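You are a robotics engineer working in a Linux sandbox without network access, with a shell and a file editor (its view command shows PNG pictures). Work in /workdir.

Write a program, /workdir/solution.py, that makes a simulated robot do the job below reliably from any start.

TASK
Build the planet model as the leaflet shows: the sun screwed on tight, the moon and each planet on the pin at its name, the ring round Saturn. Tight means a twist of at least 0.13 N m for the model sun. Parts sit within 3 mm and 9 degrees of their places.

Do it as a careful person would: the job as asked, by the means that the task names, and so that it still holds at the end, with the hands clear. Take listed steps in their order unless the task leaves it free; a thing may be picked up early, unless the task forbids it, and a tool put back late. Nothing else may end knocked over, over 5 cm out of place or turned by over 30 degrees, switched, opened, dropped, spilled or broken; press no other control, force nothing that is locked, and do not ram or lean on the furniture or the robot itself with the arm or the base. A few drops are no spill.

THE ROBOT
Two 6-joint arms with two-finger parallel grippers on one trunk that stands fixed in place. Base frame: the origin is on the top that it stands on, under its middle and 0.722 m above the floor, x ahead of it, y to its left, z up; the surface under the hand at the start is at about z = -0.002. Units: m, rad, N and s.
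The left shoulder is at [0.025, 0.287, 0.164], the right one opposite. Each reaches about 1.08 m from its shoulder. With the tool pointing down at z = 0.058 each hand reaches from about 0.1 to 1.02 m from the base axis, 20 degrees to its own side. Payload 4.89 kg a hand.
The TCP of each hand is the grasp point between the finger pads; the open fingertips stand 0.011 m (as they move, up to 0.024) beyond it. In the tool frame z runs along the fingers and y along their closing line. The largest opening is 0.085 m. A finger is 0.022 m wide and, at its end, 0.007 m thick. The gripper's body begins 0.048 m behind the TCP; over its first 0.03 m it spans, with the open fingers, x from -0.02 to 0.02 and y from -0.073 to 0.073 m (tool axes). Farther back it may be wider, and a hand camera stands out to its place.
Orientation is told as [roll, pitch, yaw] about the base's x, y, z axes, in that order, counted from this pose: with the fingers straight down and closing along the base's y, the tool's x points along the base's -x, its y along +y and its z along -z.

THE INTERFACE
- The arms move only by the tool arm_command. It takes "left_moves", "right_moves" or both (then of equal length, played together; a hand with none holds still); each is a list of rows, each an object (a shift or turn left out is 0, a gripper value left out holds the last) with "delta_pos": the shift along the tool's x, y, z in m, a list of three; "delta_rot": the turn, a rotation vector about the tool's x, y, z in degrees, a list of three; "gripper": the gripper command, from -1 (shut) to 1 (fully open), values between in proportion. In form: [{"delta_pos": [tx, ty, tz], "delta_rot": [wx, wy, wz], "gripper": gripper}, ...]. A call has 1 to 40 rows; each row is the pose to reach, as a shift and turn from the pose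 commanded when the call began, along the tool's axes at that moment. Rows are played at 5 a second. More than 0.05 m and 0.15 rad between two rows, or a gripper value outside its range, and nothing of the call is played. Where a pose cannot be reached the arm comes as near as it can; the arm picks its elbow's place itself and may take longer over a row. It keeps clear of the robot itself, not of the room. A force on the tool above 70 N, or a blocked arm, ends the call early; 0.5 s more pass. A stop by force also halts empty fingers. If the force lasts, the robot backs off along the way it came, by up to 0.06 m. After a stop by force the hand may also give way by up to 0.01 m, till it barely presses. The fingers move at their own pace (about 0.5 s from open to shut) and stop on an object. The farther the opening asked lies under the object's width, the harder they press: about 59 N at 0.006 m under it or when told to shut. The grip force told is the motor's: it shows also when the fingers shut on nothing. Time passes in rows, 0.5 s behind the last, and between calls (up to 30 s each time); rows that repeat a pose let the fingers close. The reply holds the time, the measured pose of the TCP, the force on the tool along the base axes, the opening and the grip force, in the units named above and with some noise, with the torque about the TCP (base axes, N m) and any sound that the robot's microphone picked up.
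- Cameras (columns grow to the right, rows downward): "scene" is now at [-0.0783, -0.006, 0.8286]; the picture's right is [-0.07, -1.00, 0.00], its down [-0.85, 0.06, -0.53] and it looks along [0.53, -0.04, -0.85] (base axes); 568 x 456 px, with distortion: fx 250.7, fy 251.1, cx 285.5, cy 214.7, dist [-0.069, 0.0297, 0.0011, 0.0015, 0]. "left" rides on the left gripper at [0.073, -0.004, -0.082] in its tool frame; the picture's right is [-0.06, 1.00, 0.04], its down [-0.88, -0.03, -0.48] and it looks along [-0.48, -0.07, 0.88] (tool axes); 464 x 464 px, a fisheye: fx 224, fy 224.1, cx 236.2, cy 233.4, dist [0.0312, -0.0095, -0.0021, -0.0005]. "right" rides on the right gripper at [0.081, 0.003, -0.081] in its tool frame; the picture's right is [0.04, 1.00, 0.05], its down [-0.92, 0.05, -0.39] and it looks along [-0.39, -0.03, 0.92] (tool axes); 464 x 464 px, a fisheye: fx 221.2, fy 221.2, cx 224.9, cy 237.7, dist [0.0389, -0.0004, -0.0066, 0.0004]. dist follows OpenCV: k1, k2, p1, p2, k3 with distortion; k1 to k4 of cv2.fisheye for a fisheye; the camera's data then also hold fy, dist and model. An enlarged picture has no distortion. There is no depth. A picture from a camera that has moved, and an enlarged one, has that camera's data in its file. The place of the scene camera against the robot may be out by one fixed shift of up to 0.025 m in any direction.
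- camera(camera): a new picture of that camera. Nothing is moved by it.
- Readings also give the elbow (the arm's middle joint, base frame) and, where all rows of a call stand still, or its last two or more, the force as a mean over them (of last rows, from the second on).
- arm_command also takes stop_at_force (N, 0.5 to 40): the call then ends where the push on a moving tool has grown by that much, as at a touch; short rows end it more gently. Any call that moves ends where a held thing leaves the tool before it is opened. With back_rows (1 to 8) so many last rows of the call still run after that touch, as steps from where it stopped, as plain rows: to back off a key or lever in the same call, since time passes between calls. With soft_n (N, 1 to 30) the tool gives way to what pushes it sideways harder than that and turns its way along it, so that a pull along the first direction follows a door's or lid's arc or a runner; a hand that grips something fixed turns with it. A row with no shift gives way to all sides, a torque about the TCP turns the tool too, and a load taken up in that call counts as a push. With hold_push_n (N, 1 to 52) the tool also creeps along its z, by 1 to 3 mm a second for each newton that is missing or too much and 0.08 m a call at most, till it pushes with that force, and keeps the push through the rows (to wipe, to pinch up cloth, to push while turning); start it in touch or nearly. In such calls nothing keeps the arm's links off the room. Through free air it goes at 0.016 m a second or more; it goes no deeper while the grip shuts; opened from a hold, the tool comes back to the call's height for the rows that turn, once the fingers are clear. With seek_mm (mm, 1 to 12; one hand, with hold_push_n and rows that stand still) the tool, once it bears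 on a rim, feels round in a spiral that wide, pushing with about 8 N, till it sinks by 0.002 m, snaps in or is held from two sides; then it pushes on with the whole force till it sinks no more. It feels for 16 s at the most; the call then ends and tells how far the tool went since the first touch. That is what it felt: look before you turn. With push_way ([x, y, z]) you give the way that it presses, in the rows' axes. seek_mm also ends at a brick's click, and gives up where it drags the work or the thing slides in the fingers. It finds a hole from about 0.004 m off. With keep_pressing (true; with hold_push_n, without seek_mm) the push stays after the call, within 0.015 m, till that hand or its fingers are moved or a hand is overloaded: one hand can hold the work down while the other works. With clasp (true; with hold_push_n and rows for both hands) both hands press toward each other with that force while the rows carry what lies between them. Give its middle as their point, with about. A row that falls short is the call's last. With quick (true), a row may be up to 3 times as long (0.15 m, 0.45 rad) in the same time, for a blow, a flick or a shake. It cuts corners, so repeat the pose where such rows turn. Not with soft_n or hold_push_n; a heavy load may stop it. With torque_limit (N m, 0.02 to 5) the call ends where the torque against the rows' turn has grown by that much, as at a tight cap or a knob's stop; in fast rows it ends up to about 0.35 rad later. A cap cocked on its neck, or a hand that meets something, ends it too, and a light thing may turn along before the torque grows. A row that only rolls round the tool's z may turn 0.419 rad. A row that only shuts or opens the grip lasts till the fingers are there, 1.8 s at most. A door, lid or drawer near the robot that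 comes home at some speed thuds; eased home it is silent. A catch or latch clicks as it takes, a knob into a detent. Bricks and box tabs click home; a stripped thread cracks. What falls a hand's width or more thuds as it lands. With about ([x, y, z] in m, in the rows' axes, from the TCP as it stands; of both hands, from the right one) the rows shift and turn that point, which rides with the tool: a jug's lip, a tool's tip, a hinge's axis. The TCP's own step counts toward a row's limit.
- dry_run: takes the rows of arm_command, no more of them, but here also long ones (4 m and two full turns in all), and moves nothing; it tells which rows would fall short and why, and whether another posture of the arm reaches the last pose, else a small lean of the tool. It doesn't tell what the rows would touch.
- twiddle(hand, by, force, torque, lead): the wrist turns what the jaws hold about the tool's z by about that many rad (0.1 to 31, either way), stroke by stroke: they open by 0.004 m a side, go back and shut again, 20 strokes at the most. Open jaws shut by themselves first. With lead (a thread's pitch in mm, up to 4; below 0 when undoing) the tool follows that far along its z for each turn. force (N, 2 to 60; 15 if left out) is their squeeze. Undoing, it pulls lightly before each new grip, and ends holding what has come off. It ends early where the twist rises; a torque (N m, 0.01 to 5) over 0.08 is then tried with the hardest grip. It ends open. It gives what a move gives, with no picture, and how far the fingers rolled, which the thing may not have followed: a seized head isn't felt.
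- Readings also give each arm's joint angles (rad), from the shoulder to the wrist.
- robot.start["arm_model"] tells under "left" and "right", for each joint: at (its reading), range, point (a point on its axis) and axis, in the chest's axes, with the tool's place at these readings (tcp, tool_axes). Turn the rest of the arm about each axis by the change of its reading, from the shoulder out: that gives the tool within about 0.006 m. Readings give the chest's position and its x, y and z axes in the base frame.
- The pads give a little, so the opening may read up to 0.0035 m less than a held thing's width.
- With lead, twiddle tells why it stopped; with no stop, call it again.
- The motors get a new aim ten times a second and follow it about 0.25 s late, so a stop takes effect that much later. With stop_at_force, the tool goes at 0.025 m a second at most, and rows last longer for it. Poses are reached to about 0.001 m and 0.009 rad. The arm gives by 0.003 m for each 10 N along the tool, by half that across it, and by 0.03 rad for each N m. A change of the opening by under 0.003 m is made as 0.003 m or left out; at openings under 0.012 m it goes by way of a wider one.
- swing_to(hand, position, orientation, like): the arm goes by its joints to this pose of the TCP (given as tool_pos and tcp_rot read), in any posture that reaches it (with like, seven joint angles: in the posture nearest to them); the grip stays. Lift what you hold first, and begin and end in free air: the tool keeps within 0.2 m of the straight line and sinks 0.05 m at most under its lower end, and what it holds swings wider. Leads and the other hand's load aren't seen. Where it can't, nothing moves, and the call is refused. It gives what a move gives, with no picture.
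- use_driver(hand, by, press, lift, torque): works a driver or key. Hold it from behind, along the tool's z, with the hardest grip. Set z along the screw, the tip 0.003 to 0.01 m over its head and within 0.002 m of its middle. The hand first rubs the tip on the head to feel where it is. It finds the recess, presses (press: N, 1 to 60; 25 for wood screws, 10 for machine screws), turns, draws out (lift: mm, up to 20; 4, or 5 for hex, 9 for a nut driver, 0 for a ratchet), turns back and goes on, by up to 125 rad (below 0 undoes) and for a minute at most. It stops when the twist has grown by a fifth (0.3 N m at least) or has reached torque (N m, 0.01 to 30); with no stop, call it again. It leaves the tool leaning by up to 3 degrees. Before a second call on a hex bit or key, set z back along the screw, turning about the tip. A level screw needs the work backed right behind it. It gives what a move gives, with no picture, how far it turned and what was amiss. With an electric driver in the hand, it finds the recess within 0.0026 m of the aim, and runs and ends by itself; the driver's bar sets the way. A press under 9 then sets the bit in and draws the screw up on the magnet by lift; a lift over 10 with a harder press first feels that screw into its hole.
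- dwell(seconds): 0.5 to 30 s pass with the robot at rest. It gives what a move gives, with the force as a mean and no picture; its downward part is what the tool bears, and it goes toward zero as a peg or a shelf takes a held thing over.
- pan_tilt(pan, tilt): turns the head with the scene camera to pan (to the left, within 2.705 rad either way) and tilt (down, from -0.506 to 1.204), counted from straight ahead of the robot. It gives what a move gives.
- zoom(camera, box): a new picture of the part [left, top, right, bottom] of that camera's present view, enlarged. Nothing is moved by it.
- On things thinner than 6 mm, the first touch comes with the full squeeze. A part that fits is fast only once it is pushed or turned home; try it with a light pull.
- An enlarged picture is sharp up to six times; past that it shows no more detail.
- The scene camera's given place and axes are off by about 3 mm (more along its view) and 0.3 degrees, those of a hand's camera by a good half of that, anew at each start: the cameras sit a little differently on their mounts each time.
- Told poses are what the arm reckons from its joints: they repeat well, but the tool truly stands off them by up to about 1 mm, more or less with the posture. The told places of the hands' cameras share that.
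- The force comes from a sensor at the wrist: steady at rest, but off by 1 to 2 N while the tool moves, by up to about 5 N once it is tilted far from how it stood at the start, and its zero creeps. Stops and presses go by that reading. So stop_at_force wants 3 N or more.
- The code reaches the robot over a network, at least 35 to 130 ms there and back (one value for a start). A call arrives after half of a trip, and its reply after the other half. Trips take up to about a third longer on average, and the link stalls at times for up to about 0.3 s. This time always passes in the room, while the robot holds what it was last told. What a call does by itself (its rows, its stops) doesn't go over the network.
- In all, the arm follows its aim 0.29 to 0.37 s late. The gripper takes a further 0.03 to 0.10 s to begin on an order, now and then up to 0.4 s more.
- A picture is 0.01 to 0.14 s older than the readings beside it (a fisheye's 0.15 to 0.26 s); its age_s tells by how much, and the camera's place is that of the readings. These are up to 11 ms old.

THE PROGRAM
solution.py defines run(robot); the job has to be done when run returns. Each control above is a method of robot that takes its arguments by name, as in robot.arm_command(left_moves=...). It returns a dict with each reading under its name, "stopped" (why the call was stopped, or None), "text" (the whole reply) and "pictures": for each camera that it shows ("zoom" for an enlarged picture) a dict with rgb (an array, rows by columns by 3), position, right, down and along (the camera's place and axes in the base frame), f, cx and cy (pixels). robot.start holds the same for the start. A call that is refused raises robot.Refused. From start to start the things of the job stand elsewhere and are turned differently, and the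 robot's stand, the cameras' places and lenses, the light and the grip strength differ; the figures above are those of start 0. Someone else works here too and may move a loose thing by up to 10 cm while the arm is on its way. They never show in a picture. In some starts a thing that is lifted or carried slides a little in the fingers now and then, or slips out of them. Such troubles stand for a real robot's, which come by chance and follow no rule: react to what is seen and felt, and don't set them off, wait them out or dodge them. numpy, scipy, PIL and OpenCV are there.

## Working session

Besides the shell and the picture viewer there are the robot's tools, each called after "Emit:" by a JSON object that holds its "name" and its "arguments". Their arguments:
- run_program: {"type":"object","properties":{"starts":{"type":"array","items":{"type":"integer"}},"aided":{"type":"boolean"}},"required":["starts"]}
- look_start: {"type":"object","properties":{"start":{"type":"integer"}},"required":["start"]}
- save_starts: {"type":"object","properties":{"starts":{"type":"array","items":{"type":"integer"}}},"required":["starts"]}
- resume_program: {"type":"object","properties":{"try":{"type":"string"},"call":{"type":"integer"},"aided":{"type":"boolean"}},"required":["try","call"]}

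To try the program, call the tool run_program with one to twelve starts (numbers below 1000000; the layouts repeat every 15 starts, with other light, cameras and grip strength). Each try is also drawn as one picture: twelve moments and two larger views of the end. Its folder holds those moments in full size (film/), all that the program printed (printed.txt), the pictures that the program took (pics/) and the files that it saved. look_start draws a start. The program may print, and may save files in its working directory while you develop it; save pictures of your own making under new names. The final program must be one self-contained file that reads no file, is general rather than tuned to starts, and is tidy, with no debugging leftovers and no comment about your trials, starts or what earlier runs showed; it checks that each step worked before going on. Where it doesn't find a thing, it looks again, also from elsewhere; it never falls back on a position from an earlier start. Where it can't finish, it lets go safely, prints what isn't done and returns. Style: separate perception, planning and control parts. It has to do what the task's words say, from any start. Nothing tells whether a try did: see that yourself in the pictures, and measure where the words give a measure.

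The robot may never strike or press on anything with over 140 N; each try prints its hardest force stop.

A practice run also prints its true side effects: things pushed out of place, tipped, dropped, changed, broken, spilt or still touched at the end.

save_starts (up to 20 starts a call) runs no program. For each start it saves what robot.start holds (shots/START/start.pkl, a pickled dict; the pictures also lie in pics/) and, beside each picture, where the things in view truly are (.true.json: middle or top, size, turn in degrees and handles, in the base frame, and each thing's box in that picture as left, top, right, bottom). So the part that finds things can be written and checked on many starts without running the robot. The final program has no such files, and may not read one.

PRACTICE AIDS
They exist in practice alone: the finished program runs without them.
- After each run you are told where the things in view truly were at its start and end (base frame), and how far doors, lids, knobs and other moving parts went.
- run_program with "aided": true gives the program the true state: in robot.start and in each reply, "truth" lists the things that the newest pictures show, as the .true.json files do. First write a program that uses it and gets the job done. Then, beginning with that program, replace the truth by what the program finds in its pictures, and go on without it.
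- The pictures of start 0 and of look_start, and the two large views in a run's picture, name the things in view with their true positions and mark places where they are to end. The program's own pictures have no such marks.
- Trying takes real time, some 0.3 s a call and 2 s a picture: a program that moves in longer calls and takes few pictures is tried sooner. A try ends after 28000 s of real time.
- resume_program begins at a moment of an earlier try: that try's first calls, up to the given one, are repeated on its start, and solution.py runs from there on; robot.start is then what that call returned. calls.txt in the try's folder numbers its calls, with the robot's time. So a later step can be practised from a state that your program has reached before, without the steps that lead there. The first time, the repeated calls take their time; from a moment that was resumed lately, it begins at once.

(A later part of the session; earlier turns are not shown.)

```bash
cd /workdir; cat runs/035_start87/printed.txt | cut -c1-220 | head -150; cat dev/trace.py; cat dev/x_fault.py; cat mk.sh
```

```text
FAULT Venus
Trouble: Venus is not between the fingers.
Trouble: Venus is not between the fingers.
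Trouble: the hand cannot get at Venus.
Trouble: Venus is nowhere to be seen.
FAULT Earth
Trouble: Earth is not between the fingers.
FAULT the ring
Trouble: the ring is not between the fingers.
Trouble: Venus is nowhere to be seen.
Not mounted: Venus.


_run = run
def run(robot):
    import pickle, time, traceback
    log = open('log.txt', 'w'); real = robot; raw = []; st = dict(n=0, depth=0, truth={}, t=0); events = []
    def P(*a): print('  ' * st['depth'] + ' '.join(map(str, a)), file=log, flush=True)
    def mm(v): return (np.asarray(v) * 1000).round(1).tolist()
    def fmt(x):
        if isinstance(x, Part): return x.name
        if isinstance(x, Pose): return f'Pose({mm(x.pos)},{x.yaw:.2f},{np.degrees(norm(x.lean)):.0f})'
        if isinstance(x, Base): return f'Base({mm(x.centre)},{np.degrees(x.yaw):.2f},{x.scale:.4f})'
        if isinstance(x, Slab): return f'Slab({mm(x.centre)},{np.degrees(x.yaw):.2f})'
        if isinstance(x, Hold): return f'Hold({x.part.name},{mm(x.centre)},{x.axis.round(3).tolist()})'
        if isinstance(x, Sighting): return f'Seen({mm(x.centre)},{x.axis.round(3).tolist()},{x.merit:.2f})'
        if isinstance(x, np.ndarray): return str(mm(x)) if x.size < 7 else '..'
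        if isinstance(x, View): return f'v{x.n}'
        if isinstance(x, (tuple, list)): return '(' + ','.join(map(fmt, x[:8])) + ')'
        if isinstance(x, (float, np.floating)): return f'{x:.4g}'
        return str(x) if isinstance(x, (int, str, bool, np.bool_, type(None))) else ''
    def note(tr):
        for t in tr:
            old = st['truth'].setdefault(t['name'], [])
            new = (t['centre'], t.get('tilt'))
            if not any(norm(np.subtract(o[0], new[0])) < 0.0009 and o[1] == new[1] for o in old):
                if old and ('model' in t['name'] or 'rod' in t['name'] or 'ring' in t['name'] or 'leaflet' in t['name']): P('   TRUTH', t['name'], t['centre'], 'tilt', t.get('tilt'), 'yaw', t.get('yaw'), t.get('foot_top_z'))
                old.append(new); del old[:-(3 if 'rod' in t['name'] else 1)]
    class Spy:
        def __getattr__(s, n):
            a = getattr(real, n)
            if n in ('start', 'Refused'): return a
            def f(**k):
                r = a(**k); st['n'] += 1
                if 'left_tool_pos' in r:
                    st['t'] = r['time']; h = 'right' if 'right_moves' in k else 'left'
                    ex = [l for l in r['text'].split('\n') if not l.startswith(('left_', 'right_', 'time', 'chest', 'head', 'left joints', 'right joints'))]
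                    P(f"#{st['n']} {r['time']} {n[:5]}", *[(len(b) if 'moves' in a else f'{a[:4]}={b}') for a, b in k.items() if a not in ('push_way', 'seconds', 'hand')], mm(r[h + '_tool_pos']), 'F', r[h + '_contact_force'], 'w', mm(r[h + '_gripper_width']), 'T', r[h + '_ft_torque'][2], *[l.replace('(left hand): the force on the tool changed by as much as was asked; the commanded pose now lies on the row\'s line, as far along as the tool got','FORCE') for l in ex])
                held = None
                if 'truth' in r and r.get('left_gripper_force', 0) > 10 and 'b' in st:
                    ax = Rotation.from_euler('xyz', r['left_tcp_rot']).as_matrix() @ FINGERS_DOWN
                    c = [(norm((np.subtract(t['centre'], r['left_tool_pos']) @ ax - (0, 0, 0.02)) * (1, 1, 0.6)), i) for i, t in enumerate(r['truth']) if 'base' not in t['name']]
                    if c and min(c)[0] < 0.05 and r['left_gripper_width'] > 0.003:
                        held = r['truth'][min(c)[1]]; loc = np.subtract(held['centre'], r['left_tool_pos']) @ ax
                        o = st.get('held')
                        if o is None or o[0] != held['name']: P('   HELD', held['name'], mm(loc), held.get('tilt')); st['held'] = (held['name'], loc, held.get('tilt') or 0)
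                        elif norm(o[1] - loc) > 0.0017 or abs((held.get('tilt') or 0) - o[2]) > 1: P('   SLID', held['name'], mm(o[1]), o[2], '->', mm(loc), held.get('tilt')); st['held'] = (held['name'], loc, held.get('tilt') or 0)
                elif 'left_gripper_force' in r: st['held'] = None
                note([t for t in r.get('truth', []) if t is not held])
                if 'truth' in r: st['last'] = r['truth']
                return r
            return f
    note(real.start.get('truth', []))
    init = View.__init__
    def rec(self, *a):
        init(self, *a); self.n = len(raw); raw.append((cv2.imencode('.png', a[0])[1], astuple(a[1]), astuple(a[2]), a[3].opening, st['b'].eye.place, st.get('last'), np.array(a[4])))
    View.__init__ = rec
    def traced(f, name):
        def g(*a, **k):
            if a and isinstance(a[0], (Builder, Scout)): st['b'] = a[0].rig
            leaf = not (a and isinstance(a[0], (Builder, Scout))); t = time.process_time()
            if not leaf: P('>', name, *map(fmt, a[1:]))
            st['depth'] += 1
            try: r = f(*a, **k)
            except Trouble as e: P('TROUBLE', e); raise
            finally: st['depth'] -= 1
            if leaf: P('=', name, *map(fmt, a), '->', fmt(r), f'({time.process_time() - t:.1f}s)')
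            elif r is not None: P('<', name, fmt(r))
            return r
        return g
    st['P'] = P; spy = Spy()
    if 'experiment' in globals(): experiment(st, spy)
    for C in (Builder, Scout):
      for n, f in list(vars(C).items()):
        if callable(f) and n not in ('__init__', 'viewpoint', 'look', 'look_round', 'holds', 'check_grip', 'build', 'mount'): setattr(C, n, traced(f, n))
    for n in ('grasp', 'parking'): setattr(Planner, n, traced(getattr(Planner, n), n))
    for n in ('spot_base', 'recognise_base', 'calibrate', 'find_board', 'track_base', 'find_near', 'find_racked', 'find_fallen', 'find_lie', 'find_held', 'find_shown'): globals()[n] = traced(globals()[n], n)
    try: _run(spy)
    finally:
        b = st.get('b'); sc = b and b.scene
        pickle.dump(dict(raw=raw, base=sc and astuple(sc.base), board=sc and astuple(sc.board), err=b and b.eye.mount_error), open('data.pkl', 'wb'))


def experiment(st, robot):
    rng = np.random.default_rng(int(robot.start['left_tool_pos'][0] * 1e5) + 1)
    names = [p.name for p in kit_parts(1)]
    todo = list(rng.choice(names, 3, replace=False))
    follow = Arm.follow; insert = Builder.insert; armed = []
    def ins(self, part, pose):
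        if part.name in todo: todo.remove(part.name); armed.append(part)
        return insert(self, part, pose)
    def fol(self, poses, **o):
        if not armed: return follow(self, poses, **o)
        part = armed.pop(); poses = poses[:40]; start = self.pose; k = rng.integers(0, len(poses) - 2)
        rows = [{"delta_pos": start.to_tool(p.pos).tolist(), "delta_rot": np.degrees(rotation_vector(start.axes.T @ p.axes)).tolist()} for p in poses]
        rows[k]['gripper'] = 2 * (part.form.width + 0.008) / FULL_OPENING - 1; rows[k + 2]['gripper'] = -1
        print('FAULT', part.name); st['P']('FAULT', part.name, k, len(poses))
        return self._play(rows)
    Builder.insert = ins; Arm.follow = fol
cd /workdir; cat src/[a-z]_*.py dev/trace.py $1 > solution.py; python3 -m py_compile solution.py
```

```bash
cd /workdir; ls runs/035_start87; grep -n "FAULT\|TROUBLE" runs/035_start87/log.txt | head -30; awk '/FAULT Venus/{f=1} f' runs/035_start87/log.txt | grep -v "^ *#[0-9]* [0-9.]* dwell" | cut -c1-230 | head -120
```

```text
calls.txt
data.pkl
film
film.png
log.txt
pics
printed.txt
solution.py
220:    FAULT Venus 6 20
224:    TROUBLE Venus is not between the fingers
225:  TROUBLE Venus is not between the fingers
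371:    TROUBLE Venus is not between the fingers
372:  TROUBLE Venus is not between the fingers
456:      TROUBLE the hand cannot get at Venus
457:    TROUBLE the hand cannot get at Venus
458:  TROUBLE the hand cannot get at Venus
631:    TROUBLE Venus is nowhere to be seen
632:  TROUBLE Venus is nowhere to be seen
647:    FAULT Earth 0 21
650:    TROUBLE Earth is not between the fingers
651:  TROUBLE Earth is not between the fingers
1274:    FAULT the ring 3 16
1276:    TROUBLE the ring is not between the fingers
1277:  TROUBLE the ring is not between the fingers
1541:    TROUBLE Venus is nowhere to be seen
1542:  TROUBLE Venus is nowhere to be seen
    FAULT Venus 6 20
    #156 347.2 arm_c 20 [423.5, -218.7, 109.9] F [0.3, 1.8, 1.5] w 0.0 T -0.05 heard: thud
       TRUTH model venus [0.81, -0.585, 0.004] tilt 132 yaw 130.0 [-0.017, 0.024]
       TRUTH model saturn [0.655, -0.314, 0.025] tilt 0 yaw 126.0 [0.007, 0.042]
    TROUBLE Venus is not between the fingers
  TROUBLE Venus is not between the fingers
> free_hand Venus
     TRUTH model venus [0.81, -0.585, 0.004] tilt 133 yaw 130.0 [-0.017, 0.024]
  > let_go Venus
    #158 349.4 arm_c 1 [423.7, -218.7, 109.9] F [0.4, 1.8, 1.5] w 34.7 T -0.06
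    #159 350.9 arm_c 4 [423.8, -219.0, 160.0] F [-0.1, 1.1, 1.2] w 34.7 T -0.04
#160 352.1 arm_c 1 [423.8, -219.0, 159.9] F [-0.1, 0.9, 1.4] w 84.8 T -0.03
> inspect
  #161 356.3 arm_c 17 [433.6, -154.2, 219.5] F [-0.7, 0.1, -1.0] w 84.8 T 0.0
  #164 365.0 arm_c 34 [433.6, -154.4, 219.0] F [-0.5, 0.2, 0.1] w 84.8 T 0.0
  #167 369.7 arm_c 14 [433.0, -154.2, 218.9] F [0.1, 0.5, 0.7] w 84.8 T -0.01
  = track_base (v25,v26,v27) Base([433.2, -154.1, 19.0],126.37,0.9687) -> Base([433.2, -155.1, 19.0],126.65,0.9687) (0.6s)
  = find_near (v25,v26,v27) sun 0.003 0.002 -> Seen([504.3, -250.8, 60.6],[0.0, 0.0, 1.0],0.90) (0.2s)
  = find_near (v25,v26,v27) Mercury 0.003 0.002 -> Seen([511.8, -187.3, 44.3],[0.0, 0.0, 1.0],0.88) (0.1s)
> advance Venus
  > search Venus
    > stations [425.7, -223.6, -0.3]
    < stations ([425.7, -223.6, -0.3],[442.6, -285.0, -0.3],[307.2, -111.6, -0.3],[600.2, -161.9, -0.3],[464.8, 11.5, -0.3],[578.0, -458.4, -0.3],[735.7, -335.2, -0.3],[171.7, 61.7, -0.3])
    #170 375.4 arm_c 15 [425.7, -222.8, 219.8] F [0.4, 1.5, -0.4] w 84.8 T 0.0
    #173 380.1 arm_c 14 [425.8, -223.3, 219.5] F [-0.4, 0.8, 0.8] w 84.8 T 0.0
    #176 386.6 arm_c 23 [425.6, -223.9, 219.7] F [-0.2, -0.3, -0.2] w 84.8 T 0.01
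    = find_racked (v28,v29,v30) Venus .. -> None (0.5s)
    = find_fallen (v28,v29,v30) Venus .. -> None (0.4s)
    = find_near (v28,v29,v30) Venus 0.004 0.004 -> None (0.1s)
    = find_near (v28,v29,v30) Venus 0.004 0.004 -> None (0.1s)
    #179 396.4 arm_c 34 [442.7, -285.3, 220.2] F [-0.1, 1.3, -0.1] w 84.8 T 0.0
    #182 401.1 arm_c 14 [442.7, -285.3, 220.0] F [-0.5, 1.0, 0.1] w 84.8 T 0.0
    #185 407.6 arm_c 23 [442.9, -284.8, 219.0] F [0.0, 0.4, 0.5] w 84.8 T 0.0
    = find_racked (v31,v32,v33) Venus .. -> None (0.6s)
    = find_fallen (v31,v32,v33) Venus .. -> None (0.6s)
    = find_near (v31,v32,v33) Venus 0.004 0.004 -> None (0.0s)
    = find_near (v31,v32,v33) Venus 0.004 0.004 -> None (0.1s)
    #188 417.7 arm_c 34 [307.1, -111.5, 220.2] F [1.1, 0.2, 0.4] w 84.8 T 0.0
       TRUTH leaflet [0.214, -0.299, 0.125] tilt 0 yaw 123.0 [-0.008, 0.257]
    #191 422.4 arm_c 14 [307.4, -111.6, 220.0] F [-0.1, -0.2, 0.1] w 84.8 T 0.01
    #194 428.9 arm_c 23 [306.8, -111.3, 219.6] F [0.0, 0.6, 0.6] w 84.8 T 0.0
    = find_racked (v34,v35,v36) Venus .. -> None (0.5s)
    = find_fallen (v34,v35,v36) Venus .. -> None (0.4s)
    = find_near (v34,v35,v36) Venus 0.004 0.004 -> None (0.0s)
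    = find_near (v34,v35,v36) Venus 0.004 0.004 -> None (0.1s)
    #197 438.2 arm_c 32 [600.4, -162.5, 218.7] F [0.2, 0.9, -0.1] w 84.8 T 0.0
    #200 442.9 arm_c 14 [600.2, -162.3, 219.3] F [-0.3, 0.8, -0.2] w 84.8 T -0.01
    #203 449.4 arm_c 23 [600.1, -161.4, 220.3] F [-0.3, 0.4, 0.2] w 84.8 T -0.01
    = find_racked (v37,v38,v39) Venus .. -> None (0.4s)
    = find_fallen (v37,v38,v39) Venus .. -> Seen([659.8, -296.0, 11.5],[0.0, 0.0, 1.0],0.55) (0.4s)
    = find_near (v37,v38,v39) Venus 0.004 0.004 -> None (0.0s)
    = find_near (v37,v38,v39) Venus 0.004 0.004 -> None (0.0s)
    > examine Venus Seen([659.8, -296.0, 11.5],[0.0, 0.0, 1.0],0.55)
      #206 454.7 arm_c 13 [638.4, -290.0, 71.6] F [0.8, 0.7, 0.5] w 84.8 T -0.05
      #209 460.0 arm_c 17 [635.8, -275.1, 71.7] F [-0.3, 0.9, -0.2] w 84.8 T 0.0
      #212 469.7 arm_c 39 [636.3, -275.0, 71.5] F [-0.4, -0.1, -0.1] w 84.8 T 0.01
      #215 475.0 arm_c 17 [666.5, -275.2, 71.6] F [-0.4, 1.9, 1.1] w 84.8 T 0.04
      = find_lie (v40,v41,v42,v43) Venus -> None (0.2s)
    #218 480.3 arm_c 16 [464.0, 11.5, 218.3] F [0.3, 0.5, 0.2] w 84.8 T 0.0
    #221 484.9 arm_c 14 [465.3, 11.5, 220.1] F [0.3, 0.5, -0.6] w 84.8 T -0.01
    #224 491.4 arm_c 23 [464.2, 12.1, 219.5] F [0.5, 0.0, 0.4] w 84.8 T 0.0
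    = find_racked (v44,v45,v46) Venus .. -> None (0.5s)
    = find_fallen (v44,v45,v46) Venus .. -> Seen([643.5, 31.6, 3.1],[0.0, 0.0, 1.0],0.45) (0.5s)
    = find_near (v44,v45,v46) Venus 0.004 0.004 -> None (0.0s)
    = find_near (v44,v45,v46) Venus 0.004 0.004 -> None (0.0s)
    > examine Venus Seen([643.5, 31.6, 3.1],[0.0, 0.0, 1.0],0.45)
      #227 496.6 arm_c 11 [621.3, 30.0, 63.0] F [-0.1, -0.1, 0.5] w 84.8 T 0.01
      #230 502.2 arm_c 19 [645.3, 9.4, 71.8] F [0.0, -0.3, -0.9] w 84.8 T 0.0
      #233 512.1 arm_c 40 [662.0, 27.2, 193.0] F [-1.0, 0.4, 0.3] w 84.8 T 0.02
      #234 514.6 arm_c 9 [665.0, 31.9, 188.2] F [-0.4, 1.4, 0.8] w 84.8 T 0.08
      #237 520.9 arm_c 22 [643.4, 53.4, 127.5] F [-0.2, 1.9, 0.7] w 84.8 T 0.01
      = find_lie (v47,v48,v49,v50) Venus -> None (0.2s)
    #240 529.2 arm_c 31 [476.1, -329.4, 219.0] F [-0.4, 0.4, 0.4] w 84.8 T 0.01
    #243 533.8 arm_c 14 [476.9, -329.4, 219.5] F [-0.4, 0.8, -0.1] w 84.8 T 0.0
    #246 540.4 arm_c 23 [476.8, -329.3, 219.1] F [0.5, 1.6, -0.6] w 84.8 T 0.0
    = find_racked (v51,v52,v53) Venus .. -> None (0.4s)
    = find_fallen (v51,v52,v53) Venus .. -> None (0.4s)
    = find_near (v51,v52,v53) Venus 0.004 0.004 -> None (0.0s)
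    = find_near (v51,v52,v53) Venus 0.004 0.004 -> None (0.0s)
    #249 549.9 arm_c 33 [615.8, -232.2, 220.3] F [0.6, 0.2, 0.0] w 84.8 T 0.0
    #252 554.5 arm_c 14 [615.7, -232.9, 219.5] F [-0.1, -0.3, 0.7] w 84.8 T 0.0
    #255 561.0 arm_c 23 [615.9, -232.9, 219.8] F [0.2, 0.2, 0.1] w 84.8 T 0.0
    = find_racked (v54,v55,v56) Venus .. -> None (0.6s)
    = find_fallen (v54,v55,v56) Venus .. -> None (0.6s)
    = find_near (v54,v55,v56) Venus 0.004 0.004 -> None (0.0s)
    = find_near (v54,v55,v56) Venus 0.004 0.004 -> None (0.0s)
    #258 571.4 arm_c 36 [171.0, 60.4, 219.7] F [0.1, 0.4, 0.2] w 85.1 T -0.01
    #261 576.0 arm_c 14 [172.0, 61.6, 219.6] F [-0.1, -0.2, 0.4] w 84.8 T 0.0
    #264 582.5 arm_c 23 [171.5, 61.8, 219.3] F [-0.1, 0.3, 0.1] w 84.8 T -0.01
    = find_racked (v57,v58,v59) Venus .. -> None (0.4s)
    = find_fallen (v57,v58,v59) Venus .. -> Seen([315.5, 131.0, 12.5],[0.0, 0.0, 1.0],0.46) (0.4s)
    = find_near (v57,v58,v59) Venus 0.004 0.004 -> None (0.0s)
    = find_near (v57,v58,v59) Venus 0.004 0.004 -> None (0.0s)
    > examine Venus Seen([315.5, 131.0, 12.5],[0.0, 0.0, 1.0],0.46)
      #267 587.3 arm_c 10 [293.3, 132.4, 75.9] F [0.2, -0.4, 0.6] w 84.8 T 0.02
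      #270 592.9 arm_c 19 [315.6, 108.8, 76.2] F [-1.3, -0.1, -0.4] w 84.8 T -0.06
      #273 602.9 arm_c 40 [336.2, 127.2, 86.2] F [-0.8, 0.9, 0.1] w 84.8 T 0.03
      #274 604.1 arm_c 3 [336.8, 129.8, 76.6] F [-0.5, 1.3, -0.1] w 84.8 T 0.06
      #277 609.8 arm_c 19 [317.8, 153.0, 75.9] F [-0.2, 1.3, 1.2] w 84.8 T 0.01
      = find_lie (v60,v61,v62,v63) Venus -> Seen([318.2, 134.1, 9.5],[0.0, 0.0, 1.0],0.65) (0.3s)
    < examine True
  > grip Venus
    = grasp  Venus -> Pose([315.1, 138.1, 27.6],-0.92,0) (4.1s)
    #280 618.3 arm_c 11 [314.7, 137.6, 77.1] F [-0.1, 1.2, 0.6] w 84.8 T -0.01
    #281 619.6 arm_c 1 [314.7, 137.6, 77.1] F [-0.2, 1.4, 0.2] w 34.7 T -0.01
    > sight_part Venus
      = find_near (v64) Venus 0.008 0 -> Seen([316.0, 127.0, 9.5],[0.0, 0.0, 1.0],0.69) (0.1s)
    < sight_part [-2.2, -7.1, 0.0]
    #284 623.6 arm_c 11 stop=7.0 [312.7, 131.3, 27.6] F [-0.3, -0.4, 0.7] w 34.7 T 0.0
    #285 625.0 arm_c 1 [312.7, 131.3, 27.6] F [-0.4, -0.4, 0.7] w 0.0 T 0.01
    TROUBLE Venus is not between the fingers
  TROUBLE Venus is not between the fingers
> free_hand Venus
  > let_go Venus
    #287 627.1 arm_c 1 [312.7, 131.3, 27.5] F [-0.4, -0.4, 0.5] w 34.7 T 0.0
    #288 628.6 arm_c 4 [312.4, 131.0, 77.7] F [0.4, 0.2, 0.1] w 34.7 T -0.01
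#289 629.9 arm_c 1 [312.5, 131.0, 77.6] F [0.3, 0.1, -0.1] w 85.1 T -0.01
> inspect
  #290 633.4 arm_c 14 [432.3, -154.8, 218.5] F [-0.6, 0.8, -0.3] w 85.1 T -0.02
  #293 642.1 arm_c 34 [433.5, -155.3, 219.5] F [-0.1, 0.4, 0.2] w 85.1 T -0.01
```

```bash
cd /workdir; sed -n 268,278p runs/035_start91/calls.txt | cut -c1-200; grep -n "#27[0-6] " runs/035_start91/log.txt | cut -c1-300 | head; cat > solution.py <<'EOF'
def run(robot):
    print(robot.start['text'])
    r = robot.arm_command(left_moves=[{"gripper": -1.0}]); print(r['text'])
EOF
```

```text
268 604.6 s arm_command
269 605.9 s arm_command
270 607.0 s dwell
271 607.0 s zoom
272 610.0 s arm_command
273 610.8 s arm_command
274 611.9 s dwell
275 613.4 s arm_command
276 618.1 s arm_command
277 624.2 s arm_command
278 625.3 s arm_command
342:      #270 607.0 dwell [230.5, 123.6, 77.9] F [-0.3, -0.1, 0.6] w 29.3 T 0.03
345:    #272 610.0 arm_c 11 stop=7.0 [230.5, 123.7, 29.1] F [-0.1, -0.6, 0.5] w 29.3 T 0.04
346:    #273 610.8 arm_c 1 [306.0, 105.9, 95.5] F [0.5, 0.1, 0.4] w 45.1 T 0.01 stops so far: 1, the hardest at 2115 N stopped in row 1 (left hand): the force on the tool passed its limit at 2115 N (the readings are from after the stop); the commanded pose is now the measured one
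366:  #274 611.9 dwell [305.7, 105.8, 94.9] F [-0.5, 0.3, -0.5] w 42.5 T 0.01 stops so far: 1, the hardest at 2115 N
375:  #275 613.4 arm_c 4 [305.5, 106.0, 112.9] F [-0.1, -0.4, -0.1] w 42.5 T 0.03 heard: thud, thud stops so far: 1, the hardest at 2115 N
381:    #276 618.1 arm_c 18 [530.1, -33.0, 44.8] F [-0.1, -0.4, 0.1] w 42.5 T 0.04 stops so far: 1, the hardest at 2115 N
```

Emit:
{"name": "resume_program", "arguments": {"try": "035_start91", "call": 272, "aided": true}}

```text
start 91: the program ran to its end; ended at 611 s after 1 calls; force stops 1, the hardest at 2115 N; side effects: sky jupiter on the floor; picture: runs/036_start91/film.png
truly, at the start (base frame, m): model mercury middle [0.23, 0.123, 0.014], turned 36.0 degrees; model venus middle [0.629, -0.311, 0.017], turned 70.0 degrees; model earth middle [0.354, 0.083, 0.018], turned 11.0 degrees; model moon middle [0.64, -0.228, 0.013], turned 151.0 degrees; model mars middle [0.716, -0.311, 0.016], turned -155.0 degrees; long rod middle [0.206, 0.034, 0.043], turned 139.0 degrees; model jupiter middle [0.314, 0.126, 0.028], turned 136.0 degrees; long rod middle [0.239, -0.002, 0.043], turned 108.0 degrees; model saturn middle [0.676, -0.268, 0.024], turned -99.0 degrees; planet ring middle [0.291, 0.056, 0.009], turned -61.0 degrees; short rod middle [0.545, -0.335, 0.03], turned 112.0 degrees; model uranus middle [0.593, -0.271, 0.02], turned -33.0 degrees; short rod middle [0.578, -0.371, 0.03], turned -91.0 degrees; model neptune middle [0.271, 0.173, 0.02], turned 41.0 degrees; model sun middle [0.661, -0.381, 0.024], turned 56.0 degrees; leaflet middle [0.29, -0.386, 0.123], turned 133.0 degrees
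truly, at the end (base frame, m): model mercury middle [0.212, 0.005, 0.008], turned -77.0 degrees; model venus middle [0.633, -0.353, 0.018], turned 61.0 degrees; model earth middle [0.372, 0.037, 0.012], turned -178.0 degrees; model moon middle [0.635, -0.269, 0.013], turned 126.0 degrees; model mars middle [0.783, -0.424, 0.001], turned -39.0 degrees; long rod middle [0.145, 0.009, 0.005], turned 1.0 degrees; model jupiter middle [0.374, 0.106, 0.022], turned 82.0 degrees; long rod middle [0.261, -0.037, 0.009], turned -156.0 degrees; model saturn middle [0.747, -0.315, 0.018], turned -162.0 degrees; planet ring middle [0.282, -0.048, 0.001], turned -89.0 degrees; short rod middle [0.546, -0.382, 0.03], turned 161.0 degrees; model uranus middle [0.628, -0.324, 0.014], turned 174.0 degrees; short rod middle [0.584, -0.415, 0.03], turned -42.0 degrees; model neptune middle [0.139, 0.255, 0.005], turned -14.0 degrees; model sun middle [0.528, -0.239, 0.062], turned -131.0 degrees; planet model base middle [0.441, -0.157, 0.022], turned 137.0 degrees
time: 610.0
left_tool_pos: [0.2304, 0.1237, 0.0292]
left_tcp_rot: [0.002, 0.003, -0.78]
left_contact_force: [-0.1, -0.6, 0.5]
left_ft_torque: [0.1, 0.01, 0.04]
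left_gripper_width: 0.0293
left_gripper_force: 0.0
left_joint angles: [0.648, -0.035, 0.0, 2.548, 2.51, 1.573, -0.133]
left_elbow: [0.0441, 0.423, 0.589]
right_tool_pos: [0.3208, -0.1103, 0.8203]
right_tcp_rot: [0.047, -1.499, 0.506]
right_contact_force: [1.4, -0.1, 1.0]
right_ft_torque: [-0.1, 0.19, 0.15]
right_gripper_width: 0.0851
right_gripper_force: 0.0
right_joint angles: [0.499, -0.508, 0.0, 1.536, 2.525, 1.515, 0.0]
right_elbow: [-0.1252, -0.5131, 0.535]
left joints allow a turn about the tool's z of: [2.793, -3.142]
chest position: [0.0001, -0.0, 0.164]
chest axes: [[1.0, 0.0, 0.0], [0.0, 1.0, 0.0], [0.0, 0.0, 1.0]]
head pan, tilt: [-0.108, 1.016]
time: 610.8
left_tool_pos: [0.306, 0.1056, 0.0955]
left_tcp_rot: [0.131, -0.25, -0.791]
left_contact_force: [0.5, 0.1, 0.4]
left_mean force: [5.16, 0.0, 4.47]
left_ft_torque: [0.01, 0.08, 0.01]
left_gripper_width: 0.0451
left_gripper_force: 0.1
left_joint angles: [0.62, -0.11, 0.0, 2.494, 2.651, 1.658, -0.166]
left_elbow: [0.0179, 0.441, 0.5861]
right_tool_pos: [0.3224, -0.1096, 0.8189]
right_tcp_rot: [0.047, -1.499, 0.508]
right_contact_force: [1.2, 0.2, 1.0]
right_mean force: [1.45, 0.12, 1.09]
right_ft_torque: [-0.13, 0.16, 0.1]
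right_gripper_width: 0.0851
right_gripper_force: 0.0
right_joint angles: [0.496, -0.506, 0.0, 1.539, 2.531, 1.513, 0.0]
right_elbow: [-0.1252, -0.512, 0.5361]
left joints allow a turn about the tool's z of: [2.793, -3.142]
chest position: [0.0001, -0.0, 0.164]
chest axes: [[1.0, -0.0001, 0.0], [0.0001, 1.0, 0.0], [0.0, 0.0, 1.0]]
head pan, tilt: [-0.108, 1.016]
stops so far: 1, the hardest at 2115 N
stopped in row 1 (left hand): the force on the tool passed its limit at 2115 N (the readings are from after the stop); the commanded pose is now the measured one
```

```bash
cd /workdir; cat > solution.py <<'EOF'
def run(robot):
    for w in (0.011,):
        r = robot.arm_command(left_moves=[{"gripper": 2 * w / 0.085 - 1}])
        print(w, r['time'], r['left_gripper_width'], r['left_gripper_force'], r['left_contact_force'], r['stopped'])
    r = robot.arm_command(left_moves=[{"delta_pos": [0, 0, -0.004 * i]} for i in range(1, 6)])
    print(r['time'], r['left_gripper_width'], r['left_gripper_force'], r['left_contact_force'], r['stopped'])
EOF
```

```text
(no output)
```

Emit:
{"name": "resume_program", "arguments": {"try": "035_start91", "call": 272, "aided": true}}

```text
start 91: the program ran to its end; ended at 613 s after 2 calls; force stops 1, the hardest at 2115 N; side effects: sky jupiter on the floor; picture: runs/037_start91/film.png
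truly, at the start (base frame, m): model mercury middle [0.23, 0.123, 0.014], turned 36.0 degrees; model venus middle [0.629, -0.311, 0.017], turned 70.0 degrees; model earth middle [0.354, 0.083, 0.018], turned 11.0 degrees; model moon middle [0.64, -0.228, 0.013], turned 151.0 degrees; model mars middle [0.716, -0.311, 0.016], turned -155.0 degrees; long rod middle [0.206, 0.034, 0.043], turned 139.0 degrees; model jupiter middle [0.314, 0.126, 0.028], turned 136.0 degrees; long rod middle [0.239, -0.002, 0.043], turned 108.0 degrees; model saturn middle [0.676, -0.268, 0.024], turned -99.0 degrees; planet ring middle [0.291, 0.056, 0.009], turned -61.0 degrees; short rod middle [0.545, -0.335, 0.03], turned 112.0 degrees; model uranus middle [0.593, -0.271, 0.02], turned -33.0 degrees; short rod middle [0.578, -0.371, 0.03], turned -91.0 degrees; model neptune middle [0.271, 0.173, 0.02], turned 41.0 degrees; model sun middle [0.661, -0.381, 0.024], turned 56.0 degrees; leaflet middle [0.29, -0.386, 0.123], turned 133.0 degrees
truly, at the end (base frame, m): model mercury middle [0.201, 0.003, 0.008], turned -85.0 degrees; model venus middle [0.633, -0.353, 0.018], turned 61.0 degrees; model earth middle [0.373, 0.035, 0.012], turned -177.0 degrees; long rod middle [0.087, 0.008, 0.005], turned -179.0 degrees; model jupiter middle [0.64, 0.302, -0.686], turned -9.0 degrees; long rod middle [0.261, -0.037, 0.009], turned -156.0 degrees; model saturn middle [0.732, -0.302, 0.017], turned 174.0 degrees; planet ring middle [0.282, -0.048, 0.001], turned -89.0 degrees; short rod middle [0.546, -0.382, 0.03], turned 161.0 degrees; model uranus middle [0.628, -0.324, 0.014], turned 174.0 degrees; short rod middle [0.584, -0.415, 0.03], turned -42.0 degrees; model neptune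 middle [0.086, 0.262, 0.004], turned 52.0 degrees; model sun middle [0.528, -0.239, 0.062], turned -131.0 degrees; planet model base middle [0.441, -0.157, 0.022], turned 137.0 degrees; green work board middle [0.445, -0.161, 0.003], turned 135.0 degrees; orange t-shirt middle [-0.118, 0.166, 0.001], its own corners (two of the hem, then the upper outer ends) [[-0.213, 0.228, 0.004], [-0.156, 0.278, -0.002], [-0.089, 0.233, 0.0], [-0.185, 0.144, 0.001]], the middle of its top edge [-0.197, 0.245, -0.001], 28% lying open
0.011 610.8 0.0451 0.1 [0.5, 0.1, 0.4] stopped in row 1 (left hand): the force on the tool passed its limit at 2115 N (the readings are from after the stop); the commanded pose is now the measured one
612.5 0.0425 0.1 [0.0, 0.2, 0.0] None
```

```bash
cd /workdir; cat > solution.py <<'EOF'
def run(robot):
    r = robot.dwell(seconds=2.0); print(r['time'], r['left_contact_force'], r['stopped'])
    for w in (0.026, 0.0228, 0.0196, 0.0164, 0):
        r = robot.arm_command(left_moves=[{"gripper": 2 * w / 0.085 - 1}])
        print(w, r['time'], r['left_gripper_width'], r['left_gripper_force'], r['left_contact_force'], r['stopped'])
        if r['stopped']: return
    r = robot.arm_command(left_moves=[{"delta_pos": [0, 0, -0.004 * i]} for i in range(1, 6)])
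    print(r['time'], r['left_gripper_width'], r['left_gripper_force'], r['left_contact_force'], r['stopped'])
EOF
```

```text
(no output)
```

Emit:
{"name": "resume_program", "arguments": {"try": "035_start91", "call": 272, "aided": true}}

```text
start 91: the program ran to its end; ended at 620 s after 7 calls; force stops 0; side effects: sky mercury is still touched; picture: runs/038_start91/film.png
truly, at the start (base frame, m): model mercury middle [0.23, 0.123, 0.014], turned 36.0 degrees; model venus middle [0.629, -0.311, 0.017], turned 70.0 degrees; model earth middle [0.354, 0.083, 0.018], turned 11.0 degrees; model moon middle [0.64, -0.228, 0.013], turned 151.0 degrees; model mars middle [0.716, -0.311, 0.016], turned -155.0 degrees; long rod middle [0.206, 0.034, 0.043], turned 139.0 degrees; model jupiter middle [0.314, 0.126, 0.028], turned 136.0 degrees; long rod middle [0.239, -0.002, 0.043], turned 108.0 degrees; model saturn middle [0.676, -0.268, 0.024], turned -99.0 degrees; planet ring middle [0.291, 0.056, 0.009], turned -61.0 degrees; short rod middle [0.545, -0.335, 0.03], turned 112.0 degrees; model uranus middle [0.593, -0.271, 0.02], turned -33.0 degrees; short rod middle [0.578, -0.371, 0.03], turned -91.0 degrees; model neptune middle [0.271, 0.173, 0.02], turned 41.0 degrees; model sun middle [0.661, -0.381, 0.024], turned 56.0 degrees; leaflet middle [0.29, -0.386, 0.123], turned 133.0 degrees
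truly, at the end (base frame, m): model mercury middle [0.231, 0.123, 0.034], turned 21.0 degrees; model venus middle [0.629, -0.311, 0.017], turned 70.0 degrees; model earth middle [0.354, 0.083, 0.018], turned 11.0 degrees; long rod middle [0.206, 0.034, 0.043], turned 139.0 degrees; model jupiter middle [0.314, 0.126, 0.028], turned 136.0 degrees; long rod middle [0.239, -0.002, 0.043], turned 108.0 degrees; model saturn middle [0.676, -0.268, 0.024], turned -99.0 degrees; planet ring middle [0.291, 0.056, 0.009], turned -61.0 degrees; model uranus middle [0.593, -0.271, 0.02], turned -33.0 degrees; model neptune middle [0.271, 0.173, 0.02], turned 41.0 degrees; model sun middle [0.517, -0.218, 0.062], turned -135.0 degrees; green work board middle [0.453, -0.112, 0.003], turned 133.0 degrees; planet model base middle [0.436, -0.13, 0.022], turned 132.0 degrees; orange t-shirt middle [-0.118, 0.166, 0.001], its own corners (two of the hem, then the upper outer ends) [[-0.213, 0.228, 0.004], [-0.156, 0.278, -0.002], [-0.089, 0.233, 0.0], [-0.185, 0.144, 0.001]], the middle of its top edge [-0.197, 0.245, -0.001], 28% lying open
612.6 [0.5, -0.3, 0.6] None
0.026 613.5 0.026 0.1 [0.1, -0.5, 0.6] None
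0.0228 614.4 0.0231 0.0 [0.0, -0.5, 0.4] None
0.0196 615.8 0.0191 0.0 [-0.1, -0.6, 0.5] None
0.0164 617.3 0.0176 2.8 [-0.3, -0.3, 2.0] None
0 618.4 0.0176 46.2 [-0.3, -0.1, 0.4] None
620.1 0.0176 45.8 [0.1, -0.5, 0.2] None
```

```bash
cd /workdir; cat > solution.py <<'EOF'
def run(robot):
    r = robot.dwell(seconds=2.0); print(r['time'], r['left_contact_force'], r['stopped'])
    for w in (0, 0.0293) * 12:
        r = robot.arm_command(left_moves=[{"gripper": 2 * w / 0.085 - 1}])
        print(w, r['time'], r['left_gripper_width'], r['left_gripper_force'], r['left_contact_force'], r['stopped'])
        if r['stopped']: return
EOF
```

```text
(no output)
```

Emit:
{"name": "resume_program", "arguments": {"try": "035_start91", "call": 272, "aided": true}}

```text
start 91: the program ran to its end; ended at 613 s after 2 calls; force stops 1, the hardest at 70 N; side effects: none; picture: runs/039_start91/film.png
truly, at the start (base frame, m): model mercury middle [0.23, 0.123, 0.014], turned 36.0 degrees; model venus middle [0.629, -0.311, 0.017], turned 70.0 degrees; model earth middle [0.354, 0.083, 0.018], turned 11.0 degrees; model moon middle [0.64, -0.228, 0.013], turned 151.0 degrees; model mars middle [0.716, -0.311, 0.016], turned -155.0 degrees; long rod middle [0.206, 0.034, 0.043], turned 139.0 degrees; model jupiter middle [0.314, 0.126, 0.028], turned 136.0 degrees; long rod middle [0.239, -0.002, 0.043], turned 108.0 degrees; model saturn middle [0.676, -0.268, 0.024], turned -99.0 degrees; planet ring middle [0.291, 0.056, 0.009], turned -61.0 degrees; short rod middle [0.545, -0.335, 0.03], turned 112.0 degrees; model uranus middle [0.593, -0.271, 0.02], turned -33.0 degrees; short rod middle [0.578, -0.371, 0.03], turned -91.0 degrees; model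 neptune middle [0.271, 0.173, 0.02], turned 41.0 degrees; model sun middle [0.661, -0.381, 0.024], turned 56.0 degrees; leaflet middle [0.29, -0.386, 0.123], turned 133.0 degrees
truly, at the end (base frame, m): model mercury middle [0.231, 0.123, 0.015], turned 23.0 degrees; model venus middle [0.629, -0.311, 0.017], turned 70.0 degrees; model earth middle [0.354, 0.083, 0.018], turned 11.0 degrees; long rod middle [0.206, 0.034, 0.043], turned 139.0 degrees; model jupiter middle [0.314, 0.126, 0.028], turned 136.0 degrees; long rod middle [0.239, -0.002, 0.043], turned 108.0 degrees; model saturn middle [0.676, -0.268, 0.024], turned -99.0 degrees; planet ring middle [0.291, 0.057, 0.009], turned -61.0 degrees; model uranus middle [0.593, -0.271, 0.02], turned -33.0 degrees; model neptune middle [0.271, 0.173, 0.02], turned 41.0 degrees; model sun middle [0.517, -0.218, 0.062], turned -135.0 degrees; green work board middle [0.453, -0.112, 0.003], turned 133.0 degrees; planet model base middle [0.436, -0.13, 0.022], turned 132.0 degrees; orange t-shirt middle [-0.118, 0.166, 0.001], its own corners (two of the hem, then the upper outer ends) [[-0.213, 0.228, 0.004], [-0.156, 0.278, -0.002], [-0.089, 0.233, 0.0], [-0.185, 0.144, 0.001]], the middle of its top edge [-0.197, 0.245, -0.001], 28% lying open
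612.6 [0.5, -0.3, 0.6] None
0 613.4 0.0185 0.1 [-0.1, -0.3, 0.6] stopped in row 1 (left hand): the force on the tool passed its limit at 70 N (the readings are from after the stop); the commanded pose is now the measured one
```

```bash
cd /workdir; cat > solution.py <<'EOF'
def run(robot):
    for w in (0.0175, 0, 0.0293) * 4:
        r = robot.arm_command(left_moves=[{"gripper": 2 * w / 0.085 - 1}])
        print(w, r['time'], r['left_gripper_width'], r['left_gripper_force'], r['left_contact_force'], r['stopped'], [(t['centre'], t.get('tilt'), t.get('yaw')) for t in r['truth'] if 'model mercury' in t['name']])
        if r['stopped']: return
EOF
cat src/b_kit.py
```

```text
# ======================================================================================
# The kit, at its nominal size; the size of the one at hand is measured on its base
# ======================================================================================

BOARD_SIZE = np.array([800, 320]) * MM
BOARD_HEIGHT = 9 * MM
BOARD_COLOUR = (95, 120, 100)
BLOCK_SIZE = np.array([88, 32]) * MM    # of the racks in which the rods wait, two in each
BLOCK_HEIGHT = 16 * MM
BASE_SIZE = np.array([330, 180]) * MM
BASE_HEIGHT = 20 * MM
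POST_SITES = {"sun": (-123, 0), "Mercury": (-75, -45), "Venus": (-53, 48), "Earth": (-21, -30),
              "moon": (8, -68), "Mars": (3, 45)}
HOLE_SITES = {"Jupiter": (43, -40), "Saturn": (73, 45), "Uranus": (111, -45), "Neptune": (140, 30)}
SITES = {name: np.array([*site, 0]) * MM for name, site in {**POST_SITES, **HOLE_SITES}.items()}
POST_HEIGHT, POST_RADIUS, SUN_POST_RADIUS = 18 * MM, 4.4 * MM, 8 * MM
PIN_HEIGHT, PIN_RADIUS, STUD_RADIUS = 9 * MM, 2.5 * MM, 4 * MM
HOLE_DEPTH, HOLE_RADIUS = 15 * MM, 6.25 * MM
THREAD_PITCH = 1.25 * MM
WOOD = (165, 105, 48)


@dataclass(frozen=True)
class Form:
    """The shape of a part, measured from its centre: the point of its axis where it is gripped."""
    radius: float
    foot: float     # from the centre down to the underside
    rack: float     # height of the underside over the board while the part waits there
    waist = 0.0     # from the centre up to the middle of the body
    shank = 0.0     # how far below the centre it can be gripped as well
    slants = np.radians(np.arange(0, 181, 10))      # at which it can be set down

    def scaled(self, scale):
        return type(self)(*(scale * length for length in astuple(self)))

    def bared(self):
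        """The shape as it shows when it stands in no hole."""
        return self

    def plain(self):
        """The shape to look for when it is not known which way the part lies."""
        return self.bared()

    def height(self, axis):
        """How high the centre lies over a level floor when the axis points this way."""
        return self.foot * abs(axis[2]) + self.radius * norm(axis * LEVEL)

    def resting(self, spots, axis):
        """Where the centre is when the part lies on spots of a floor with its axis this way."""
        return spots + self.height(axis) * UP - self.waist * axis * LEVEL

    def resting_axes(self):
        """The axes with which to look for the part after a fall."""
        return [UP]

    @property
    def width(self):
        return 2 * self.radius

    @property
    def extent(self):
        """The radius that a picture from above has to cover."""
        return max(self.width / 2, 0.7 * self.foot)


@dataclass(frozen=True)
class Ball(Form):
    """A sphere with a small flat underneath, in which the hole for the pin lies."""
    engagement = PIN_HEIGHT

    def plain(self):
        return Ball(self.radius, self.radius, self.rack)

    def height(self, axis):
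        past_flat = slant(axis) - np.arccos(self.foot / self.radius)
        return self.radius * np.cos(min(past_flat, 0.0))

    def contour(self, centre, axis, eye, count):
        outline = Contour.sphere(centre, self.radius, eye, count)
        return outline.only((centre[..., None, :] - outline.points) @ axis < self.foot)

    def face(self, centre, axis, eye):
        """Points at most of which the eye sees the part's colour, whichever way it lies."""
        return Contour.sphere(centre, 0.75 * self.radius, eye, 11).points

    def bulk(self, centre, axis):
        """Spheres, as rows of x, y, z and radius, that fill the part."""
        return spheres([centre], self.width / 2)

    def rack_bulk(self, spot, along):
        """Spheres that fill what the part waits on at this spot of the board."""
        return spheres([spot + self.rack * UP], self.rack)


@dataclass(frozen=True)
class Underside(Form):
    """Of a ball, only the disc of bare wood round the mouth of its hole."""
    mouth: float

    def contour(self, centre, axis, eye, count):
        return (Contour.circle(centre - self.foot * axis, self.radius, axis, count)
                + Contour.circle(centre - self.foot * axis, self.mouth, axis, count))

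    def face(self, centre, axis, eye):
        outer, inner = np.split(self.contour(centre, axis, eye, 9).points, 2, -2)
        return (outer + inner) / 2


@dataclass(frozen=True)
class FlangedBall(Ball):
    """A ball with a ledge just under its equator, on which the ring comes to lie."""
    flange: float
    ledge: float    # from the centre down to the top of the flange, which is as thick

    @property
    def width(self):
        return 2 * self.flange

    @property
    def shelf(self):
        """From the centre up to where the next part lies."""
        return -self.ledge

    def height(self, axis):
        return max(super().height(axis),
                   self.flange * norm(axis * LEVEL) + 1.5 * self.ledge * axis[2])

    def contour(self, centre, axis, eye, count):
        dome = super().contour(centre, axis, eye, count)
        rim = (Contour.rim(centre - self.ledge * axis, self.flange, axis, eye, count)
               + Contour.rim(centre - 2 * self.ledge * axis, self.flange, -axis, eye, count))
        return (dome.only((centre[..., None, :] - dome.points) @ axis < self.ledge)
                + rim.only(~rim.behind(centre, self.radius, eye)))


@dataclass(frozen=True)
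class Rod(Form):
    """A round rod with a pin on its shoulder."""
    neck: float = 10 * MM   # from the centre up to the shoulder
    pin_radius: float = PIN_RADIUS
    pin_height: float = PIN_HEIGHT
    sunk: float = HOLE_DEPTH
    engagement = HOLE_DEPTH
    slants = np.radians([0, 90])

    @property
    def shelf(self):
        return self.neck

    @property
    def shank(self):
        return min(self.foot - 5 * MM, 40 * MM)

    @property
    def waist(self):
        return (self.neck - self.foot) / 2

    def bared(self):
        return replace(self, sunk=0.0)

    def resting_axes(self):
        level = heading(np.radians(np.arange(0, 360, 12)))
        return [UP, *level[:15], *unit(level + 0.45 * UP)]

    def contour(self, centre, axis, eye, count):
        shoulder, end = centre + self.neck * axis, centre - (self.foot - self.sunk) * axis
        return (Contour.flanks(shoulder, end, self.radius, eye, count)
                + Contour.rim(shoulder, self.radius, axis, eye, count // 2)
                + Contour.rim(end, 0.92 * self.radius, -axis, eye, count // 3).only(not self.sunk)
                + pin_contour(shoulder, self.pin_radius, self.pin_height, axis, eye, count // 3))

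    def face(self, centre, axis, eye):
        return np.linspace(centre + self.neck * axis / 2, centre - self.foot * axis / 2, 7, axis=-2)

    def bulk(self, centre, axis):
        heights = np.linspace(self.radius / 2 - self.foot, self.neck + self.pin_height / 2, 9)
        return spheres(centre + heights[:, None] * axis, 1.1 * self.radius)

    def rack_bulk(self, spot, along):
        offsets = np.array([-9, 0, 9])[:, None] * MM * along
        return spheres(spot + offsets + 7 * MM * UP, 15 * MM)


@dataclass(frozen=True)
class Ring(Form):
    """A flat ring."""
    bore: float
    engagement = 14 * MM

    def resting_axes(self):
        return directions(80)[:14]

    def contour(self, centre, axis, eye, count):
        top = centre + self.foot * axis
        return (Contour.circle(top, self.radius, axis, count)
                + Contour.circle(top, self.bore, axis, count // 2)
                + Contour.rim(centre - self.foot * axis, self.radius, -axis, eye, count))

    def face(self, centre, axis, eye):
        return Contour.circle(centre + self.foot * axis, (self.radius + self.bore) / 2, axis,
                              11).points

    def bulk(self, centre, axis):
        middle = Contour.circle(centre, (self.radius + self.bore) / 2, axis, 16)
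        return spheres(middle.points, (self.radius - self.bore) / 2)

    def rack_bulk(self, spot, along):
        return spheres(grid(spot + self.rack / 2 * UP, self.bore, 9 * MM), self.rack)


def pin_contour(shoulder, radius, height, axis, eye, count):
    """The flanks of a pin, up to where its tip tapers."""
    return Contour.flanks(shoulder + 0.15 * height * axis, shoulder + 0.75 * height * axis, radius,
                          eye, count)


@dataclass(eq=False)
class Part:
    """A part of the model, and what is known of where it is."""
    name: str
    site: str
    form: Form
    colour: tuple
    centre: np.ndarray = None
    axis: np.ndarray = field(default_factory=lambda: UP)
    doubtful: bool = False      # it may have moved since it was last seen
    tumbled: bool = False       # it has lain loose, so its hole may point any way
    mounted: bool = False

    @property
    def screwed(self):
        return self.name == "sun"

    @property
    def middle(self):
        return self.centre + self.form.waist * self.axis

    def bulk(self):
        return self.form.bulk(self.centre, self.axis)


def kit_parts(scale):
    """The parts in the order of the leaflet's steps."""
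    def ball(name, radius, foot, colour, rack=7):
        return Part(name, name, Ball(radius, foot, rack).scaled(scale * MM), colour)

    def rod(site, foot):
        return Part(f"the rod of {site}", site, Rod(6 * MM, foot * MM, 3 * MM).scaled(scale), WOOD)

    return [ball("sun", 27, 24, (225, 165, 25), rack=0),
            ball("Mercury", 9.25, 7.75, (128, 122, 114)),
            ball("Venus", 12.5, 11, (210, 185, 135)),
            ball("Earth", 13.5, 11.9, (45, 100, 165)),
            ball("moon", 8, 5.8, (208, 202, 190)),
            ball("Mars", 11, 9.35, (200, 75, 46)),
            rod("Jupiter", 65), rod("Saturn", 65), rod("Uranus", 38), rod("Neptune", 38),
            ball("Jupiter", 23.5, 20.9, (208, 158, 100)),
            Part("Saturn", "Saturn", FlangedBall(19, 16.9, 7, 21.9, 2).scaled(scale * MM),
                 (228, 195, 120)),
            ball("Uranus", 15.5, 13.8, (128, 205, 187)),
            ball("Neptune", 15, 13.3, (86, 80, 192)),
            Part("the ring", "Saturn", Ring(28.75, 2, 8, 19.5).scaled(scale * MM), (235, 175, 70))]


class Base(Slab):
    """The top of the model's base, with its orbits, posts and holes."""

    @property
    def scale(self):
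        return self.size[0] / BASE_SIZE[0]

    def site(self, name, height=0.0):
        """The point at a nominal height over the place that bears this name."""
        return self.to_room(self.scale * (SITES[name] + height * UP))

    def contour(self, eye, taken=()):
        """What shows of the base, but for the posts and holes at the sites that are taken."""
        corners = self.to_room(np.array([(1, 1, 0), (-1, 1, 0), (-1, -1, 0), (1, -1, 0)])
                               * np.r_[self.size / 2, 0])
        pieces = [Contour.segment(start, end, 40).only(np.cross(end - start, eye - start)[2] > 0)
                  for start, end in zip(corners, np.roll(corners, -1, 0))]
        for name in SITES:
            if name not in ("sun", "moon"):
                radius = norm(self.site(name) - self.site("sun"))
                count = int(norm(SITES[name] - SITES["sun"]) / MM)
                orbit = Contour.circle(self.site("sun"), radius, UP, count)
                pieces.append(replace(orbit, drawn=orbit.shown)
                              .only(self.beyond(orbit.points) < -5 * MM))
            if name not in taken:
                pieces.append(self.site_contour(name, eye, 16))
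        return sum(pieces[1:], pieces[0])

    def site_contour(self, name, eye, count):
        if name in HOLE_SITES:
            return Contour.circle(self.site(name), self.scale * HOLE_RADIUS, UP, 2 * count)
        post, pin = (SUN_POST_RADIUS, STUD_RADIUS) if name == "sun" else (POST_RADIUS, PIN_RADIUS)
        shoulder = self.site(name, POST_HEIGHT)
        return (Contour.circle(shoulder, self.scale * post, UP, count)
                + Contour.flanks(shoulder, self.site(name), self.scale * post, eye, count)
                + pin_contour(shoulder, self.scale * pin, self.scale * PIN_HEIGHT, UP, eye,
                              count // 2))
```

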